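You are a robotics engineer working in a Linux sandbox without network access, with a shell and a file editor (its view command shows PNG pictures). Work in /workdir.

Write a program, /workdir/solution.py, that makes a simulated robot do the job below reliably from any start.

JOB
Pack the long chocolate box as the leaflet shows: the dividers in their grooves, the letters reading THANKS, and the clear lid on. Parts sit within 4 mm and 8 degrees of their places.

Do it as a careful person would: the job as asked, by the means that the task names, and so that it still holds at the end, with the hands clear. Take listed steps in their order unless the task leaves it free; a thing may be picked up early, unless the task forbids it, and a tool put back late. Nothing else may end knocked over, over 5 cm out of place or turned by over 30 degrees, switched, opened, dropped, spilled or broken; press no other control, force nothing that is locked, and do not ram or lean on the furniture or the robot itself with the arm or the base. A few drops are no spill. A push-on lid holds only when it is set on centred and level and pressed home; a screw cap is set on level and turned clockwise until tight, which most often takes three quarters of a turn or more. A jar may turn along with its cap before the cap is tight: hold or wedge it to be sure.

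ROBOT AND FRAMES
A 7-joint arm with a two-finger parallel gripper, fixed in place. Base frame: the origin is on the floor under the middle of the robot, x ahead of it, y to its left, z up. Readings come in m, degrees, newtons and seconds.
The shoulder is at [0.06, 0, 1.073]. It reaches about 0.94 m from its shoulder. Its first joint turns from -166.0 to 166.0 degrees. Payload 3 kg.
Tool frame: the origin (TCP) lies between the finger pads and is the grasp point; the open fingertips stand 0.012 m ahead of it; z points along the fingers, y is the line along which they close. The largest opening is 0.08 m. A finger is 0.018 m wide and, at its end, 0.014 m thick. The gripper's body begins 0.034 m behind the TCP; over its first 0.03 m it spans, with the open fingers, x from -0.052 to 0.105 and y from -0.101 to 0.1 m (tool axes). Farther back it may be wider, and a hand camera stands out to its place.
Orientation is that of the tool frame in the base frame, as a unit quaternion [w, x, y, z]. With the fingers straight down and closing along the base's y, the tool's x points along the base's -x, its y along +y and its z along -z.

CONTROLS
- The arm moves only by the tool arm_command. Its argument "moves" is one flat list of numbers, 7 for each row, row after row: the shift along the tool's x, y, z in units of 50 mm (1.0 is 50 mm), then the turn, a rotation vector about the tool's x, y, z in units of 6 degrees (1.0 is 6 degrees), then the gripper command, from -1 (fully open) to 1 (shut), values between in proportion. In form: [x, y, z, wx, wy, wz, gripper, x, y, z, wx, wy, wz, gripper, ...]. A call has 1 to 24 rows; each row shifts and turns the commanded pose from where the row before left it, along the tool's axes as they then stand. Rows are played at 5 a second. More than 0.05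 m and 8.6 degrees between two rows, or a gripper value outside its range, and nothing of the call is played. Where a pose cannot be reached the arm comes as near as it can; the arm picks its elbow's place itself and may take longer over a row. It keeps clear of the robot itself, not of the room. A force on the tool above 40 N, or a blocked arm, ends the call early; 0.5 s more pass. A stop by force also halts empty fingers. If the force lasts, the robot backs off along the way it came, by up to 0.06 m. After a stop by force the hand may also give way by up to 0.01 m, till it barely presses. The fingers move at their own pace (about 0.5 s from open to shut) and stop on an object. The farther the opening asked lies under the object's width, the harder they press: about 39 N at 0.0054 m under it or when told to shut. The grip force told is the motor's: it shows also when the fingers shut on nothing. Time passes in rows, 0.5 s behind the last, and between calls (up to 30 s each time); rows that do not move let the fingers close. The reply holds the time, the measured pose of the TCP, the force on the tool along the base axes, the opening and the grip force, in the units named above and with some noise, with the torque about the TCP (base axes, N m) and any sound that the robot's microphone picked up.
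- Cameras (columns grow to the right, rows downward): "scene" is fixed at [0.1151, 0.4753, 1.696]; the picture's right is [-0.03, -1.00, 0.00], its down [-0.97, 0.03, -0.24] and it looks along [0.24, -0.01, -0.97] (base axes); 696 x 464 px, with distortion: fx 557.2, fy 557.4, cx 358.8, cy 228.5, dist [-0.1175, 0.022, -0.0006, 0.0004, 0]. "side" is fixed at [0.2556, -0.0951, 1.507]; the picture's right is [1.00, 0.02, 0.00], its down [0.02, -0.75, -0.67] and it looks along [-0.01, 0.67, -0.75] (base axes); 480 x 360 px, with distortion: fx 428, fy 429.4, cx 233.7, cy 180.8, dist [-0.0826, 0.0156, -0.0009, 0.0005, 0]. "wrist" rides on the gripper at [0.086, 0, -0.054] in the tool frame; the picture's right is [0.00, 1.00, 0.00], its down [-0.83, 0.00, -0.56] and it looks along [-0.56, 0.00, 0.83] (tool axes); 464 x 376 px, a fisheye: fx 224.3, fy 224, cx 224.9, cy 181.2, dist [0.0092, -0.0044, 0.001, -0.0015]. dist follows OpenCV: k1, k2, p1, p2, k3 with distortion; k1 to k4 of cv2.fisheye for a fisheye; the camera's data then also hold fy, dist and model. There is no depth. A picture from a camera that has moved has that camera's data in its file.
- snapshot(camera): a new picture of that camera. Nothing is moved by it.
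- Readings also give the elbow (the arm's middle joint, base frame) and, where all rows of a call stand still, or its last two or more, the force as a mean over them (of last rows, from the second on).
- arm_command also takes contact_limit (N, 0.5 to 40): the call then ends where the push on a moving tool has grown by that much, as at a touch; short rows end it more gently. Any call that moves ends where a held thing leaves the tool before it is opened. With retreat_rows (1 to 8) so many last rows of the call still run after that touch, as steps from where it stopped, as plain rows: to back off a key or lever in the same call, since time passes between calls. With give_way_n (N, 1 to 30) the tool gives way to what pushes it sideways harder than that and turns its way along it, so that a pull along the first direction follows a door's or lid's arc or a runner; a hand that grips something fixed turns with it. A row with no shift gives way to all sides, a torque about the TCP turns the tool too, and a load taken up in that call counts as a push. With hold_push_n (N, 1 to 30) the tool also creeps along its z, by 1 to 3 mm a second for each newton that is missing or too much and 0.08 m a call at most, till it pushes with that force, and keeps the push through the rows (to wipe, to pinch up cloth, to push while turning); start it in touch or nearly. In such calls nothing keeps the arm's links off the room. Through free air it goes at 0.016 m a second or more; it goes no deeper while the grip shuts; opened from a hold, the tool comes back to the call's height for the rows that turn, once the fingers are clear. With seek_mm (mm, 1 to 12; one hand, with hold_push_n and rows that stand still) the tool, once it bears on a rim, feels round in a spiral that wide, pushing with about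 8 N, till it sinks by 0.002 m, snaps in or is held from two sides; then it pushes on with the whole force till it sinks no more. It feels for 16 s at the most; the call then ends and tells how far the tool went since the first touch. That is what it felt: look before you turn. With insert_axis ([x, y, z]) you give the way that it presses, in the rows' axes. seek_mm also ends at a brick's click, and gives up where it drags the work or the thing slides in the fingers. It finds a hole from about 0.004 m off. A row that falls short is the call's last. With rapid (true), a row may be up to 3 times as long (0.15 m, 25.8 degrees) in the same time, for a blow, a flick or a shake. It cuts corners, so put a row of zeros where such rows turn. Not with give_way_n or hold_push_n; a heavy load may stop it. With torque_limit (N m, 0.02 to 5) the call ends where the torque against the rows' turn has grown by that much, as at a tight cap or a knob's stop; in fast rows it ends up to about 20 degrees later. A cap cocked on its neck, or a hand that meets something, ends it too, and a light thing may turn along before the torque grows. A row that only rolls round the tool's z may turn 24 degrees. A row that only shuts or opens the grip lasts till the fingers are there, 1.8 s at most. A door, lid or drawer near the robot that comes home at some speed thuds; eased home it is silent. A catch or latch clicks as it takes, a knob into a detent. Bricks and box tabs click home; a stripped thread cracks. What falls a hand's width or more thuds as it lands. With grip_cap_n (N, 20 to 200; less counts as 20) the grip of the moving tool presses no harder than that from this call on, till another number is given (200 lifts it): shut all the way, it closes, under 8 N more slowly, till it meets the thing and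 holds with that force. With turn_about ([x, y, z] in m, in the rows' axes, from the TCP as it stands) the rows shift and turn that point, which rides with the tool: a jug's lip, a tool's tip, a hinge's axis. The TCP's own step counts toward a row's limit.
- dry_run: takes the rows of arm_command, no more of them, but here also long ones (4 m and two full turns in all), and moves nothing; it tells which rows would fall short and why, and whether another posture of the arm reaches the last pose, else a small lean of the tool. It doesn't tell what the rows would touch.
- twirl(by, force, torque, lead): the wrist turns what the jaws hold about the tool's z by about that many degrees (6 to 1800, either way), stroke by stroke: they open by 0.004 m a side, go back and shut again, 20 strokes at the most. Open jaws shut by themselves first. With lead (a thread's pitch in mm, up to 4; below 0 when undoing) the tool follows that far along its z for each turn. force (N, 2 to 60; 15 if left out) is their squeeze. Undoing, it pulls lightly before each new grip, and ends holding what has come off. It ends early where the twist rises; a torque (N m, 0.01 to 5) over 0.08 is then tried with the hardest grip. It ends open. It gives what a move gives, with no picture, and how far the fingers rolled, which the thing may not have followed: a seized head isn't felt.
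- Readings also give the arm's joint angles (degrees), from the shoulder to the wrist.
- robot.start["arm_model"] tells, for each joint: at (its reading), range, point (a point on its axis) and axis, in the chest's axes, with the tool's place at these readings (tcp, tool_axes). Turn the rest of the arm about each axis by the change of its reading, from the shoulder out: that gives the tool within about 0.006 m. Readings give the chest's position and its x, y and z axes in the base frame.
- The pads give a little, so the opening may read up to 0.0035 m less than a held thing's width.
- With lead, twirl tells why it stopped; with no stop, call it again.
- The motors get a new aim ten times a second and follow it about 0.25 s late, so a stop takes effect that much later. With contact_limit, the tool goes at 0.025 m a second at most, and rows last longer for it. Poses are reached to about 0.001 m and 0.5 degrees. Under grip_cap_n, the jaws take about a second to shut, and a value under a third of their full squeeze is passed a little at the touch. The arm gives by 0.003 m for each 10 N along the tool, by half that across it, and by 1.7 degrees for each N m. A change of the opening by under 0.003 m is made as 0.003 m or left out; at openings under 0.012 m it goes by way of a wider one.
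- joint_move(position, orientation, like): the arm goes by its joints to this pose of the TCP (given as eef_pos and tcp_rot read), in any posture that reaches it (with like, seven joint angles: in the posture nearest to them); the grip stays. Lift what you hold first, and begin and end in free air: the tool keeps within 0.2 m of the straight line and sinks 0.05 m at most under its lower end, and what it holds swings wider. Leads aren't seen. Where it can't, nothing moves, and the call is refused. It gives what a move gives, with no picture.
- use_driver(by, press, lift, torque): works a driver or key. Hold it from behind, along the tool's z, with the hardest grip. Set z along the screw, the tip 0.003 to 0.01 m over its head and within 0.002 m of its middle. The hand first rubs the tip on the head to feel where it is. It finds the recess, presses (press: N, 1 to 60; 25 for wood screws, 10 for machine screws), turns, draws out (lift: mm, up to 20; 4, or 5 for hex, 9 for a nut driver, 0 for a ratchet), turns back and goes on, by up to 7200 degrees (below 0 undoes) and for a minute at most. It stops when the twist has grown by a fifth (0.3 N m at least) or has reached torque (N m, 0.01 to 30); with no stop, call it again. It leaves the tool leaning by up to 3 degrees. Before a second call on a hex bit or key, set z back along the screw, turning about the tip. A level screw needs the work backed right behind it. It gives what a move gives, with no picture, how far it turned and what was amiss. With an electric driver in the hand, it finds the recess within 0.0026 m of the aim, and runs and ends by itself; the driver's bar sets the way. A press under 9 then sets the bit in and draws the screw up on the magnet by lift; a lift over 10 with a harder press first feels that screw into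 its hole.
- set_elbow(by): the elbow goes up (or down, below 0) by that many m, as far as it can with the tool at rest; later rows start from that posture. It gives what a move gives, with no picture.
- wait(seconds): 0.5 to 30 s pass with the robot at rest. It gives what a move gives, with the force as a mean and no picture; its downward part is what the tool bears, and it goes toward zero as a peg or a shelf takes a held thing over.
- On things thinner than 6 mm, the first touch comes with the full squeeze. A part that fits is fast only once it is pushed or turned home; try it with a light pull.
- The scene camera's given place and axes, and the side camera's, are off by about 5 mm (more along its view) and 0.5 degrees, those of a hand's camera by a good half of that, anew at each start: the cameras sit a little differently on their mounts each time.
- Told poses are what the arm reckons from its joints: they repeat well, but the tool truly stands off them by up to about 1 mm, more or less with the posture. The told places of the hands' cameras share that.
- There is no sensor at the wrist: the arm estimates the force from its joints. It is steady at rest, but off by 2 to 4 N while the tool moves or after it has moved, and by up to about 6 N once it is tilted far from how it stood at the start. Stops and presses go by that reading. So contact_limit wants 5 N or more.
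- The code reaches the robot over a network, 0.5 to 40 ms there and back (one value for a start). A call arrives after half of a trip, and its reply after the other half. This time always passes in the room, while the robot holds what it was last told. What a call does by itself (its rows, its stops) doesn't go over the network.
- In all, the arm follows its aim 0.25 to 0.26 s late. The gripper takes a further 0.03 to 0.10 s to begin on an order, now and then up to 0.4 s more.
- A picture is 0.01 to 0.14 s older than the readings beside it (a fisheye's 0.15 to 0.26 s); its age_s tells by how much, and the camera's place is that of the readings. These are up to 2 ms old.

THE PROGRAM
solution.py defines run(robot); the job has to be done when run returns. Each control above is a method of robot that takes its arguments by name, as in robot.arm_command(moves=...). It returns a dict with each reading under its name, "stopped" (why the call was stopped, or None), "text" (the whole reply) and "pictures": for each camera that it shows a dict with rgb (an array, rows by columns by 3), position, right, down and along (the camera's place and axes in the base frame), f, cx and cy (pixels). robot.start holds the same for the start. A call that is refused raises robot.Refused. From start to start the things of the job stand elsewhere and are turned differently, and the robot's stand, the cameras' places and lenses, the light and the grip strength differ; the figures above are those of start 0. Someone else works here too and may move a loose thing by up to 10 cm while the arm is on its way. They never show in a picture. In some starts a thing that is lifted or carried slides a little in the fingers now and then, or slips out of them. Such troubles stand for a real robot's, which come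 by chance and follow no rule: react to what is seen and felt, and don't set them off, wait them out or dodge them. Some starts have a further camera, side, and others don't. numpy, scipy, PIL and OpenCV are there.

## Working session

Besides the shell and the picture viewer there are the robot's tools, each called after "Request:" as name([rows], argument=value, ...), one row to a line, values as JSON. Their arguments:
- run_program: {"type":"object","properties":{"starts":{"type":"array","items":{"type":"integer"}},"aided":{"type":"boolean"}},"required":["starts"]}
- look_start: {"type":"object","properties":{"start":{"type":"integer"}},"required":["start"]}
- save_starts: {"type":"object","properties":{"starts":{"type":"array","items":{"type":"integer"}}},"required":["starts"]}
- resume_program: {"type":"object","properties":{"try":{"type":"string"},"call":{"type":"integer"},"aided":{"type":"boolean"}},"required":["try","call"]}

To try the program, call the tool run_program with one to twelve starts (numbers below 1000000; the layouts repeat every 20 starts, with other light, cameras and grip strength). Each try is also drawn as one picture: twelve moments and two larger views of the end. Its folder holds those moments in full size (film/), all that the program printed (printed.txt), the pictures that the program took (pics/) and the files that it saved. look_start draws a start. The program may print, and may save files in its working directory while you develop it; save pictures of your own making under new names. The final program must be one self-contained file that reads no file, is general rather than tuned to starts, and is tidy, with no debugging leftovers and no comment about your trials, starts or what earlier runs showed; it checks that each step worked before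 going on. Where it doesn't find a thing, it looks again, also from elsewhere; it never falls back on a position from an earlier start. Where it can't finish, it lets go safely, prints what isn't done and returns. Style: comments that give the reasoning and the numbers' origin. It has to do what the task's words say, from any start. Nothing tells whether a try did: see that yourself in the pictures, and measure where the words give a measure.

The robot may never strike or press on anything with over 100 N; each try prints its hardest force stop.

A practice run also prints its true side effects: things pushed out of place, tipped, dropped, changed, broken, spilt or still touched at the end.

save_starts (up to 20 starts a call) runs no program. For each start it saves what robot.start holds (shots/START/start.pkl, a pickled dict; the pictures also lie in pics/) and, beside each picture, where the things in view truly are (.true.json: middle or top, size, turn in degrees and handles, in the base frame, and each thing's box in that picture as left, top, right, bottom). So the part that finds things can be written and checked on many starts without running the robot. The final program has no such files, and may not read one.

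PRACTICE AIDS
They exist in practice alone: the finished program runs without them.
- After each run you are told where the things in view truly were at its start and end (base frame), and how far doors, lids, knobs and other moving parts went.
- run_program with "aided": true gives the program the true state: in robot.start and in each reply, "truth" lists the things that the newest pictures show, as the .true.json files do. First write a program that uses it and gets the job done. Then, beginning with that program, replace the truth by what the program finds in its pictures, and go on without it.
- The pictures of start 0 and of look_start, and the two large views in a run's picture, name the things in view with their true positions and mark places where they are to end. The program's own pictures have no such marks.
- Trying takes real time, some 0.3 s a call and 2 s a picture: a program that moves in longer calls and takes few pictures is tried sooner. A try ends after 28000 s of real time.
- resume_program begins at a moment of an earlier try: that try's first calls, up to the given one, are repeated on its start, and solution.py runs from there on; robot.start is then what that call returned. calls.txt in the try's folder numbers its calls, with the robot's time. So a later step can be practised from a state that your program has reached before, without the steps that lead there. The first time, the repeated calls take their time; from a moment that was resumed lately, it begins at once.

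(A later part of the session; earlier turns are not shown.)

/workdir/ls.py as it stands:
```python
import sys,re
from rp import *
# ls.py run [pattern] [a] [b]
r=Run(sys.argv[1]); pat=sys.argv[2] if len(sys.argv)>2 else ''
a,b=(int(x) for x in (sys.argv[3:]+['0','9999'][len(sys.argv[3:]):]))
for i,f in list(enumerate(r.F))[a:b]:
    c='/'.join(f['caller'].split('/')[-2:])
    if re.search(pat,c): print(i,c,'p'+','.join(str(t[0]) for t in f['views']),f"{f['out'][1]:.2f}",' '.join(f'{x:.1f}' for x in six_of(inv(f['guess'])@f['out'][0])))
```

```bash
cd /workdir && python ls.py 033_start209 'letter_pose|take_letter' | head -24; python ls.py 033_start204 'letter_pose|take_letter' | head -6;  grep -v "dry_run\|  miss" runs/033_start204/trace.txt | grep "take_letter/pick/take" | head -3 | cut -c1-200; grep -v "dry_run\|  miss" runs/033_start209/trace.txt | grep -m12 "take_letter\|set_down\|search" | cut -c1-200
```

```text
44 measure_letter/letter_pose p29,33 0.65 -0.1 -5.2 1.5 -1.4 -0.4 -2.0
45 measure_letter/letter_pose p34,38 0.63 -5.8 -1.1 0.4 -0.8 -2.0 -1.8
46 measure_letter/letter_pose p39,43 0.62 -0.1 -3.8 -1.2 -6.7 -0.9 -1.2
47 measure_letter/letter_pose p44,48 0.55 1.6 -2.1 1.0 -2.0 2.1 -5.2
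48 measure_letter/letter_pose p49,53 0.50 0.6 -4.0 0.7 3.9 -0.2 0.5
49 measure_letter/letter_pose p49,53,54 0.71 -0.3 -0.9 -0.3 -4.5 -0.3 -0.0
50 measure_letter/letter_pose p55,59 0.54 1.2 -3.5 -0.6 -5.7 -1.6 2.6
51 measure_letter/letter_pose p55,59,60 0.52 1.2 -3.4 -0.5 -4.6 -2.3 3.6
52 measure_letter/letter_pose p64,65 0.93 -0.6 0.2 0.2 -1.2 -3.4 -0.0
53 fetch_letter/take_letter p66 0.98 -0.2 0.2 0.1 0.3 0.8 -0.2
54 measure_letter/letter_pose p67,68 0.98 0.2 -0.4 0.6 -1.4 -0.4 0.0
55 fetch_letter/take_letter p69 0.89 -0.6 0.4 0.1 0.0 0.2 -1.4
63 measure_letter/letter_pose p73,74 0.94 0.0 -0.4 0.5 -3.1 -0.1 -1.3
64 fetch_letter/take_letter p75 0.89 0.5 -0.5 0.1 -0.0 -0.2 0.3
72 measure_letter/letter_pose p79,80 0.98 -0.1 -0.0 0.4 -0.3 -0.3 -0.1
73 fetch_letter/take_letter p81 0.87 -0.4 -0.1 0.1 -0.8 0.0 0.3
74 measure_letter/letter_pose p82,83 1.00 -0.0 0.2 -0.0 0.6 -0.4 0.2
75 fetch_letter/take_letter p84 0.87 0.2 0.3 0.1 0.0 0.3 0.4
83 measure_letter/letter_pose p88,89 0.92 -0.2 -0.1 -0.1 0.1 -0.8 -0.3
84 fetch_letter/take_letter p90 0.93 0.3 0.1 0.2 0.0 0.2 0.1
92 measure_letter/letter_pose p94,95 0.91 0.3 -0.7 1.2 -6.2 -2.9 0.2
93 fetch_letter/take_letter p96 0.87 0.3 0.6 0.0 0.0 0.2 0.3
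101 measure_letter/letter_pose p100,101 0.99 -0.1 0.1 0.0 1.5 0.8 0.2
102 fetch_letter/take_letter p102 0.83 -0.3 -0.4 -0.0 0.1 -0.5 0.9
43 measure_letter/letter_pose p28,29 0.93 -0.1 0.1 -0.3 0.3 0.1 -0.6
44 fetch_letter/take_letter p30 0.83 0.9 -0.3 -0.1 0.1 0.1 0.3
45 measure_letter/letter_pose p31,32 1.00 -0.2 0.2 -0.5 -0.8 0.9 0.5
46 fetch_letter/take_letter p33 0.81 0.3 -0.0 0.1 -0.7 0.2 -0.5
47 measure_letter/letter_pose p34,35 0.94 -0.2 0.0 -0.2 -0.9 -0.8 0.3
48 fetch_letter/take_letter p36 0.82 0.4 0.9 -0.0 0.0 0.5 0.5
147 pic30 arm_command place_letter/fetch_letter/take_letter/pick/take/set_opening rows=2 t=171.9 p=[0.5221, -0.0336, 0.7447] f=[0.6, 0.5, 0.9] w=0.0003 J5=[13.3, 11.3]   
148 pic30 arm_command place_letter/fetch_letter/take_letter/pick/take/release/set_opening rows=2 t=173.0 p=[0.5221, -0.0336, 0.7447] f=[0.6, 0.4, 0.9] w=0.042 J5=[13.3, 11.3]   
149 pic30 arm_command place_letter/fetch_letter/take_letter/pick/take/release/lift/move rows=5 t=174.6 p=[0.5226, -0.0332, 0.7949] f=[0.4, -0.6, -0.9] w=0.042 J5=[9.8, 17.6]   
243 pic61 arm_command recover/search/look_from/go/move rows=7 t=265.2 p=[0.4369, 0.4238, 0.9191] f=[0.6, -1.0, 0.8] w=0.0799 J5=[-14.3, 61.9]   
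244 pic62 snapshot recover/search/look_from rows=0 t=None p=None f=None w=None J5=[0, 0]   
246 pic62 arm_command recover/search/look_from/go/move rows=10 t=267.9 p=[0.4211, 0.4375, 0.9192] f=[0.4, -2.5, -0.5] w=0.0799 J5=[3.5, 60.6]   
247 pic63 snapshot recover/search/look_from rows=0 t=None p=None f=None w=None J5=[0, 0]   
255 pic65 arm_command place_letter/fetch_letter/take_letter/set_opening rows=2 t=276.7 p=[0.6133, 0.5154, 0.8096] f=[0.7, -1.3, -0.3] w=0.0469 J5=[-1.0, 53.6]   
257 pic65 arm_command place_letter/fetch_letter/take_letter/look_over/look_from/go/move rows=24 t=282.1 p=[0.5416, 0.4898, 0.8198] f=[-1.2, -1.6, 1.4] w=0.0469 J5=[-32.2, 29.6]   
258 pic65 arm_command place_letter/fetch_letter/take_letter/look_over/look_from/go/move rows=11 t=284.9 p=[0.6104, 0.574, 0.7944] f=[-0.6, -0.9, 0.8] w=0.0469 J5=[-33.2, 38.4]   
259 pic66 snapshot place_letter/fetch_letter/take_letter/look_over/look_from rows=0 t=None p=None f=None w=None J5=[0, 0]   
260 pic66 arm_command place_letter/fetch_letter/take_letter/pick/move rows=3 t=286.1 p=[0.6309, 0.5613, 0.7668] f=[-0.3, -1.9, 1.4] w=0.0469 J5=[-32.3, 39.6]   
261 pic66 arm_command place_letter/fetch_letter/take_letter/pick/move rows=6 t=287.9 p=[0.6314, 0.5604, 0.7431] f=[-0.8, -0.2, 1.5] w=0.0469 J5=[-32.5, 38.7]   
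262 pic66 arm_command place_letter/fetch_letter/take_letter/pick/take/set_opening rows=2 t=289.2 p=[0.6315, 0.5601, 0.7439] f=[-1.5, -0.3, 3.1] w=0.0309 J5=[-32.5, 38.8]   
263 pic66 arm_command place_letter/fetch_letter/take_letter/lift/move rows=5 t=290.7 p=[0.6313, 0.5606, 0.7951] f=[0.7, -3.2, 1.2] w=0.0309 J5=[-31.6, 40.9]   
```

```bash
cd /workdir && wc -l src/*.py && cat src/f_arm.py src/g_job.py
```

```text
   157 src/a_geometry.py
   251 src/b_vision.py
   130 src/c_parts.py
   175 src/d_survey.py
   136 src/e_letters.py
   115 src/e_loose.py
   187 src/f_arm.py
   300 src/g_job.py
   641 src/h_pack.py
  2092 total

# ------------------------------------------------------------------------------------------ arm

def polar(tool):
    """A tool pose as (radius, azimuth, height, spin, pitch, roll). The spin is the heading of the
    tool's x less the azimuth. The last joint can't go round: it leaves out spins of 25 to 80."""
    heading, pitch, roll = Rotation.from_matrix((tool @ DOWN)[:3, :3]).as_euler('ZYX', degrees=True)
    towards = azimuth(tool[:3, 3])
    return np.array([np.linalg.norm((tool[:3, 3] - SHOULDER)[:2]), towards, tool[2, 3],
                     (heading - towards - 52) % 360 + 52, -pitch, roll])


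def from_polar(radius, towards, height, spin, pitch, roll):
    return (flat(*SHOULDER[:2], towards) @ flat(radius, 0, spin, height) @ DOWN @ turn(y=pitch) @ turn(x=roll))


def wrist_of(tool):
    """The wrist's centre: 207 mm behind the TCP and 88 mm off the tool's axis, on the robot's side."""
    behind = apply(tool, (0, 0, -207))
    inward = SHOULDER - behind
    inward -= tool[:3, 2] * (inward @ tool[:3, 2])
    return behind + 88 * inward / np.linalg.norm(inward)


def in_reach(tool):
    """A quick test, with the links of the arm's model: 327 and 393 mm. Folded, they put the wrist
    205 mm from the shoulder; the hand tips outward by 33 degrees past the forearm at the most."""
    radius, towards, _, spin, _, _ = polar(tool)
    wrist = wrist_of(tool) - SHOULDER
    span = np.linalg.norm(wrist)
    if not (205 < span < 712 and 85 < spin < 380):
        return False
    forearm = 12 + np.degrees(np.arccos((393 ** 2 + span ** 2 - 327 ** 2) / (2 * 393 * span)) - np.arcsin(wrist[2] / span))
    dip = np.degrees(np.arccos(tool[:3, 2] @ flat(0, 0, towards)[:3, 0]))
    # The hand has to stay 100 mm from the middle of the robot's base.
    return dip > forearm - 28 and (
        radius > 300 or np.linalg.norm(apply(tool, HAND)[:, :2] - SHOULDER[:2], axis=1).min() > 100)


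# What stands out behind the fingers: the body, the camera on its bracket, and the flange.
HAND = np.vstack([Block((-34, -101, -110), (34, 101, -34)).surface(12),
                  Block((-52, -45, -90), (105, 45, -34)).surface(12),
                  Block((-50, -50, -260), (50, 50, -110)).surface(35)])
# The wrist and the end of the forearm, around the wrist's centre: x points away from the robot.
FOREARM = Block((-200, -130, -60), (60, 130, 60)).surface(30)


@lru_cache(None)
def finger_points(opening):
    return np.vstack([block.surface(6) for block in hand_blocks(opening)[1:]])


class Surroundings:
    """What the hand has to keep clear of: low things, the tall leaflet, the parts being worked on,
    which only the fingers may come near, and whatever stands beside the table."""

    def __init__(self, low, tall, worked, table):
        self.low, self.tall, self.worked, self.table = low, tall, worked, table

    def clear(self, tool, opening, held=None):
        body, fingers = apply(tool, HAND), apply(tool, finger_points(opening))
        points = np.vstack([body, fingers] + ([held.moved(tool).surface(10)] if held else []))
        # Low down, the hand juts out over the edge by no more than it takes to get a letter there.
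        if self.table and self.table.overhang(points[points[:, 2] < 160]).max(initial=0) > 115:
            return False
        wrist = wrist_of(tool)
        forearm = apply(flat(*wrist[:2], azimuth(wrist), wrist[2]), FOREARM)
        # The leaflet is given more room than the rest, since it is only measured from afar.
        tests = ((self.low, points[points[:, 2] < 50], 2), (self.worked, body[body[:, 2] < 50], 2),
                 (self.tall, np.vstack([points, forearm]), 7))
        return fingers[:, 2].min() > 1 and body[:, 2].min() > 6 and all(
            block.gap(near).min(initial=99) > room for blocks, near, room in tests for block in blocks)


GRIP_FORCE = 20         # N, the gentlest grip there is: the parts are card, chocolate and thin plastic
EMPTY = 0.7             # the opening of shut fingers reads 0.2, and 1.5 on a divider
CARRY_HEIGHT = 72       # of the TCP; what it holds then passes 12 mm over the tallest loose part


class Arm:
    """Moves the tool to poses. It ends some 0.5 mm off the commanded one; about half of such a miss
    lasts and half is chance, so the next move takes out half of it."""

    def __init__(self, robot):
        self.robot, self.opening = robot, 80
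        self.read(robot.start)
        self.origin = self.tool         # where the next move is reckoned from

    def read(self, reply):
        w, x, y, z = reply['tcp_rot']
        self.tool = pose(np.multiply(reply['eef_pos'], 1000) - (0, 0, TABLE_HEIGHT),
                         Rotation.from_quat([x, y, z, w]).as_matrix())
        self.width = 1000 * reply['grip_width']
        self.flipped = abs(reply['joint angles'][4]) > 110      # the forearm's roll is mostly near 0

    def row(self, change):
        six = six_of(change)
        return [*six[:3] / 50, *six[3:] / 6, 1 - self.opening / 40]

    def play(self, rows, **limits):
        """Play rows; returns why the arm stopped short, or None."""
        for first in range(0, len(rows), 24):
            try:
                reply = self.robot.arm_command(moves=[float(x) for row in rows[first:first + 24] for x in row],
                                               grip_cap_n=GRIP_FORCE, **limits)
            except self.robot.Refused as refusal:
                raise Trouble(f'the arm refused: {refusal}') from refusal
            self.read(reply)
            if reply['stopped']:
                self.origin = self.tool
                return reply['stopped']
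        return None

    def move(self, *goals, stride=45, touch=None):
        """Go straight from goal to goal, by `stride` mm a row. With `touch` (N) the move ends at a
        contact, and then returns False."""
        rows, here = [], self.origin
        for goal in goals:
            start, six = here, six_of(inv(here) @ goal)
            count = int(max(np.linalg.norm(six[:3]) / stride, np.linalg.norm(six[3:]) / min(8, stride))) + 1
            for i in range(count):
                there = start @ step(six * (i + 1) / count)
                rows.append(self.row(inv(here) @ there))
                here = there
        stopped = self.play(rows + [self.row(np.eye(4))], **({'contact_limit': touch} if touch else {}))
        if 'left the tool' in (stopped or '') or self.opening == 0 and self.width < EMPTY:
            raise Slipped('the part slipped out of the fingers')
        if stopped and not (touch and 'as much as was asked' in stopped):
            raise Trouble(f'the arm stopped: {stopped}')
        if not stopped and distance(self.tool, here) > 8:
            self.origin = self.tool
            raise Trouble('the arm fell short')
        if not stopped:
            self.origin = here @ step(six_of(inv(here) @ self.tool) / 2)
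        return not stopped

    def set_opening(self, opening):
        self.opening = opening
        self.play([self.row(np.eye(4))] * 2)

    def unflip(self):
        """Near the robot a tipped hand can make the wrist flip over, and then little is in reach.
        A move by the joints turns it back, rising all the way to a pose higher than the leaflet."""
        towards = azimuth(self.tool[:3, 3])
        goal = from_polar(350, towards, 380, 180, 0, 0)
        x, y, z, w = Rotation.from_matrix(goal[:3, :3]).as_quat()
        try:
            self.read(self.robot.joint_move(position=((goal[:3, 3] + (0, 0, TABLE_HEIGHT)) / 1000).tolist(),
                                            orientation=[w, x, y, z], like=[towards, -30, 0, 150, 0, 60, 0]))
        except self.robot.Refused as refusal:
            raise Trouble(f'the arm refused: {refusal}') from refusal
        self.origin = self.tool

    def accepts(self, goals):
        """Whether the arm itself finds the whole way in reach."""
        rows = [self.row(inv(a) @ b) for a, b in zip([self.tool, *goals], goals)]
        try:
            return not self.robot.dry_run(moves=[float(x) for row in rows for x in row]).get('would fall short')
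        except self.robot.Refused:
            return False

    def routes(self, goal, around, held=None):
        """Free ways to a pose, the lowest first. They swing round the shoulder, so that the last
        joint never has to pass its stop, and draw in towards the robot where the leaflet is near.
        The hand makes its large turns 340 mm or more from the shoulder, clear of the robot's body."""
        start, end = polar(self.tool), polar(goal)
        end[1] = start[1] + wrap(end[1] - start[1])
        turning = np.abs(end - start)[3:].max() > 30
        for height, inward in ((CARRY_HEIGHT, 0), (CARRY_HEIGHT, 50), (100, 0), (100, 100), (140, 50),
                               (140, 150), (220, 100), (330, 0)):
            corners = [start, start.copy(), start.copy(), end.copy(), end.copy(), end]
            for corner in corners[1:-1]:
                corner[2] = max(corner[2], height)
            for corner in corners[2:-2]:
                corner[0] = max(corner[0] - inward, 340 if inward or turning else 0)
            way = []
            for a, b in zip(corners, corners[1:]):
                units = np.abs(b - a) * (1 / 60, a[0] / 57.3 / 60, 1 / 120, 1 / 21, 1 / 15, 1 / 15)
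                count = int(np.ceil(np.linalg.norm(units) - 0.02))
                way += [from_polar(*(a + (b - a) * (i + 1) / count)) for i in range(count)]
            if all(around.clear(tool, self.opening, held) for tool in way):
                yield way or [goal]

    def way_to(self, goal, around, held=None):
        return next((way for way in self.routes(goal, around, held)
                     if self.accepts(way[::-1][::len(way) // 24 + 1][::-1])), None)


# ------------------------------------------------------------------------------------ workplace

STEADY = (1.5, 1.5, 0.7, 0.3, 0.3, 0.6)     # how far a standing part seems to move from view to view


def groove(box, index):
    """Where a divider belongs: its length lies across the box."""
    return box @ flat((index - 2) * PITCH, 0, 90, FLOOR + CARD[2])


def slot(rack, index):
    return rack @ shift(0, (index - 2) * 36, 10 + CARD[2])


def cell(box, letter):
    return box @ shift((WORD.index(letter) - 2.5) * PITCH, 0, FLOOR + LETTER[2])


def lid_seat(box):
    """The lid goes over the walls and stands on the base."""
    return box @ shift(z=FLOOR + LID[2])


def half_size(name):
    return dict(divider=CARD, lid=LID, rack=PLATE).get(name, LETTER)


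def both_ways(where):
    return [where, where @ turn(z=180)]


def nearest_way(where, like):
    """Of the two ways round of a symmetric part, the one that is turned most like a given pose."""
    return max(both_ways(where), key=lambda way: way[:3, 0] @ like[:3, 0])


def hover(tool):
    return raised(tool, max(CARRY_HEIGHT + 3 - tool[2, 3], 20))


class Parts(dict):
    """The poses of the things on the table, by name."""

    def __missing__(self, name):
        raise Missing(name)


class Workplace:
    """What is known of the things on the table, and the ways to find out more."""

    def __init__(self, robot):
        self.robot, self.arm, self.mount, self.parts = robot, Arm(robot), MOUNT, Parts()
        self.grooves, self.cells, self.slots = set(), set(), set(range(5))      # those that are filled
        self.held = self.grip = None        # the name of the held part, and its pose in the tool frame
        self.table = None
        self.alarms = []                    # each letter that was not found close up, and where
        # The fixed camera is aimed at the middle of the work.
        scene = robot.start['pictures']['scene']
        eye = np.multiply(scene['position'], 1000) - (0, 0, TABLE_HEIGHT)
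        self.centre = (eye - np.multiply(scene['along'], eye[2] / scene['along'][2]))[:2]

    def blocks(self, *names):
        blocks = []
        for name in names:
            where = self.parts.get(name)
            if where is None:
                continue
            if name == 'leaflet':
                blocks += LEAFLET.at(where)
            elif name == 'box':
                blocks += BOX.at(where) + [Block(-CARD, CARD, groove(where, i)) for i in self.grooves]
                blocks += [Block(-LETTER, LETTER, cell(where, letter)) for letter in self.cells]
            elif name == 'rack':
                blocks += RACK.at(where) + [Block(-CARD, CARD, slot(where, i)) for i in self.slots]
            elif name not in WORD:
                blocks.append(Block(-half_size(name), half_size(name), where))
            else:                   # a loose letter, however it may be turned or propped up
                blocks.append(centred(19, 19, 0, max(35, where[2, 3] + 18), flat(*where[:2, 3], 0)))
        return blocks

    def others(self, *names):
        return self.blocks(*(name for name in self.parts if name not in names))

    def around(self, *worked):
        return Surroundings(self.others('leaflet', *worked), self.blocks('leaflet'), self.blocks(*worked), self.table)

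    def held_block(self):
        return self.held and Block(-half_size(self.held), half_size(self.held), self.grip)

    def feasible(self, tool, opening, *worked):
        """Whether the hand can come down to this pose from above."""
        if not (in_reach(tool) and in_reach(hover(tool))):
            return False
        around = self.around(*worked)
        return around.clear(tool, opening) and around.clear(hover(tool), opening)

    def free(self, tool):
        return in_reach(tool) and self.around().clear(tool, self.arm.opening, self.held_block())

    def go(self, tools):
        """Go to the first of these poses that there is a free way to."""
        for tool in filter(self.free, tools):
            for again in (False, True):     # the wrist may flip on the way
                if self.arm.flipped:
                    self.arm.unflip()
                way = self.arm.way_to(tool, self.around(), self.held_block())
                if not way:
                    break
                self.arm.move(*way)
                if again or not self.arm.flipped:
                    return
        raise NoWay('there is no free way')

    def look(self):
        picture = self.robot.snapshot(camera='wrist')['pictures']['wrist']
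        view = View(picture, self.arm.width, self.mount, 1)
        view.balance(table_gain(view, view.tool[:2, 3]))
        if self.held and self.held != 'lid':
            view.hand.append(self.held_block().moved(view.tool).grown(1))
        return view

    def look_from(self, tools):
        self.go(tools)
        return self.look()

    def look_over(self, tool, aside=0):
        """Look at a place with the hand turned as it is to work there. Where there is room, the
        hand stands back, so that the camera looks steeply down and a held part hides nothing."""
        frame = levelled(hover(tool))
        return self.look_from(frame @ shift(-back, side, up) @ inv(frame) @ hover(tool) for side in (aside, 0)
                              for back, up in ((50, 0), (25, 0), (25, 25), (0, 0), (-25, 25)))

    def viewpoints(self, point, reach, pitches, spins):
        """Poses from which the camera has a point in the middle of its picture, that far away."""
        return [flat(*point[:2], azimuth(point) + spin, point[2]) @ DOWN @ turn(y=pitch)
                @ shift(*-MOUNT[:3, 3] - reach * MOUNT[:3, 2]) for pitch in pitches for spin in spins]

    def survey(self, wide=False):
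        """Find everything from high up, where the hand passes over the 265 mm of the leaflet."""
        self.arm.move(raised(self.arm.tool, max(CARRY_HEIGHT - self.arm.tool[2, 3], 0)))
        if 'leaflet' not in self.parts:
            self.arm.move(raised(self.arm.tool, max(310 - self.arm.tool[2, 3], 0)))
        towards = azimuth(self.centre)
        radius = np.clip(np.linalg.norm(self.centre - SHOULDER[:2]) - 30, 380, 600)
        spots = [(170, 0), (0, 0), (-170, 0)] + wide * [(-330, 60), (-110, 120), (110, 120), (330, 60)]
        views = [self.look_from(from_polar(radius - back - more, towards + swing, 310, 180 - swing, 15, 0)
                                for more in (0, 60)) for aside, back in spots for swing in [np.degrees(aside / radius)]]
        if self.mount is MOUNT:
            self.calibrate(views)
        chart = self.chart_of(views)
        for name in ('box', 'rack', 'lid', *WORD):
            if name != self.held and name not in self.cells:
                self.find(name, chart)

    def chart_of(self, views):
        """The chart of the whole table. The hand mustn't come down before the leaflet is known."""
        chart = Chart(views, self.centre)
        leaflet = find_leaflet(chart)
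        self.parts['leaflet'] = self.parts['leaflet'] if leaflet is None else leaflet
        chart.hide(self.blocks('leaflet')[:1])
        self.table = Table(chart)
        return chart

    def find(self, name, chart):
        """Look a part up on a chart; returns whether it is there."""
        taken = np.zeros(chart.xy.shape[:2], bool)
        for other, x, y in (('box', 122, 38), ('rack', 38, 98)):
            if name not in (other, 'box') and other in self.parts:
                taken |= chart.covered(self.parts[other], x, y)
        if name in WORD:
            return self.find_letter(name, chart, taken)
        where = dict(box=find_box, rack=find_rack, lid=find_lid)[name](chart, taken)
        if where is not None:
            # The slots and cells keep their numbers; at first, the word is to read from the side
            # that the leaflet is read from.
            self.parts[name] = nearest_way(where, self.parts.get(name, self.parts['leaflet']))
        return where is not None

    def find_letter(self, letter, chart, taken):
        """On the table or, after a fall, on the box or the rack. A place that has been a false alarm
        is only tried again when there is no better one."""
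        def alarms(place):
            return sum(name == letter and distance(place, other) < 25 for name, other in self.alarms)

        on_table = self.table.overhang(chart.xy) < 15
        places = [flat(*spot, 0, 15) for spot in letter_patches(chart, letter, on_table & ~taken)]
        for view in chart.views:
            view.be_picky(letter)
        places += [flat(*spot, 0, 27) for spot in letter_patches(chart, letter, taken)]
        if places:
            self.parts[letter] = min(places, key=alarms)
        return any(not alarms(place) for place in places)

    def aloft(self, where):
        """Whether a letter lies on the box or the rack."""
        return min(block.gap((*where[:2, 3], 3)) for block in self.blocks('box', 'rack')) < 8

    def search(self, name):
        """Look for a part around where it was, and failing that on the whole table."""
        if name in self.parts and self.mount is not MOUNT:
            point = self.parts[name][:3, 3]
            with suppress(NoWay):
                views = [self.look_from(self.viewpoints(point, 270, (15, 0, 35), spins))
                         for spins in ((210, 180, 250, 290), (150, 180, 110))]
                chart = Chart(views, point[:2])
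                chart.hide(self.blocks('leaflet')[:1])
                if self.find(name, chart):
                    return
        self.survey(wide=True)

    def calibrate(self, views):
        """Find the camera's true place on the hand: seen with the hand turned and tipped in
        different ways, the box has to stay where it is."""
        self.find('box', self.chart_of(views))
        box, views = self.parts['box'], list(views)
        for reach, pitches, spins in ((230, (25, 12, 0), (180, 200, 160)), (190, (0, 25), (110, 130, 150)),
                                      (190, (0, 25), (200, 180, 220)), (190, (25, 0), (290, 260, 230))):
            with suppress(NoWay):
                views.append(self.look_from(self.viewpoints(box[:3, 3], reach, pitches, spins)))
        fits = [fit(BOX, [view], box, (4, 4, 3, 0.5, 0.5, 1), self.blocks('leaflet'), 12) for view in views]
        good = [(view, where) for view, (where, share) in zip(views, fits) if share > 0.55]
        if len(good) < 5:
            raise Missing('box')
        self.mount, self.parts['box'] = fit_mount(BOX, *zip(*good), flat(*box[:2, 3], heading_of(box)))
        for view in views:
            view.mount = self.mount

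    def refit(self, name, view):
        """Measure the box, the rack or the lid again; it has to be about where it was."""
        last, others = self.parts[name], self.others(name, 'lid')
        if name == 'lid':
            where, share = fit_lid(view, flat(*last[:2, 3], heading_of(last), LID[2]), (2, 3, 0.7, 0.3, 0.3, 2), others)
        else:                   # what it holds hides some of its edges, and goes along with it
            model = copy.copy(BOX if name == 'box' else RACK)
            model.blocks = [block.moved(inv(last)) for block in self.blocks(name)]
            where, share = fit(model, [view], flat(*last[:2, 3], heading_of(last)), STEADY, others, 10)
        if share < 0.58:
            raise Missing(name)
        self.parts[name] = levelled(where)
        return self.parts[name]

    def close_views(self, near):
        """Pictures of a spot from some 140 mm, from one side and the other."""
        # The camera's places; the second lot serves where the leaflet leaves little room.
        lots = ([(35, 55), (35, -55), (100, 50), (100, -50), (15, 0)],
                [(60, 110), (60, -110), (150, 0), (130, 100), (130, -100)])
        spins = np.clip(polar(self.arm.tool)[3], 130, 330), 180, 230, 130, 280, 350
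        for spots, pitch, spin in product(lots, (0, 15, 30, -15), spins):
            frame, lean = flat(*near[:2], azimuth(near) + spin, 90), DOWN @ turn(y=pitch)
            tools = list(filter(self.free, (frame @ shift(x - apply(lean, MOUNT[:3, 3])[0], y) @ lean for x, y in spots)))
            for tool in tools if len(tools) > 1 else ():
                with suppress(NoWay):
                    yield self.look_from([tool])

    def measure_letter(self, letter):
        """A loose letter's full pose, from two views or more, and whether its strokes were seen.
        On the box or the rack it is partly hidden, so more views and fewer edges are asked for."""
        near, aloft, silhouettes = self.parts[letter][:3, 3], self.aloft(self.parts[letter]), []
        blocks = self.blocks('box', 'rack', 'leaflet')
        for count, view in enumerate(islice(self.close_views(near), 7)):
            if aloft:
                view.be_picky(letter)
            silhouette = Silhouette(view, letter, near, blocks)
            if silhouette.found:
                silhouettes.append(silhouette)
                near = silhouette.at_height(27 if aloft else 15)
                if len(silhouettes) > 1 + aloft:
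                    where, read, share = letter_pose(letter, silhouettes, near, blocks)
                    if share > 0.55 - 0.1 * aloft and (read or count > 3):
                        self.parts[letter] = where
                        return where, read
            elif count > 1 and not silhouettes:
                break
        self.alarms.append((letter, self.parts[letter]))
        raise Missing(letter)

    def measure_divider(self, origin):
        """The pose of the one that fell. It is looked for where it was lost, and then around there,
        first towards where it came from."""
        last = self.parts['divider'][:3, 3]
        known = [groove(self.parts['box'], i) for i in self.grooves] + [slot(self.parts['rack'], i) for i in self.slots]
        ring = sorted(last + np.pad(115 * COMPASS[::4], ((0, 0), (0, 1))), key=lambda spot: distance(pose(spot), origin))
        for near in (last, *ring):
            for _ in range(3):
                views = list(islice(self.close_views(near), 4))
                card, score = find_card(views, near, self.others('divider', 'leaflet'), known) if views else (None, 0)
                if score > 0.26 and np.linalg.norm((card[:3, 3] - near)[:2]) < 35:      # chance scores up to 0.25
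                    self.parts['divider'] = card
                    return card
                if score < 0.22:
                    break
                near = card[:3, 3]      # it shows best from right over it
        box = self.parts['box']
        views = list(islice(self.close_views(apply(box, (np.clip(apply(inv(box), last)[0], -70, 70), 0, 0))), 4))
        card, score = find_card_on_floor(views, box, known) if views else (None, 0)
        if score < 0.09:            # there, chance scores up to 0.08
            raise Trouble('the fallen divider is not to be seen')
        self.parts['divider'] = card
        return card
```

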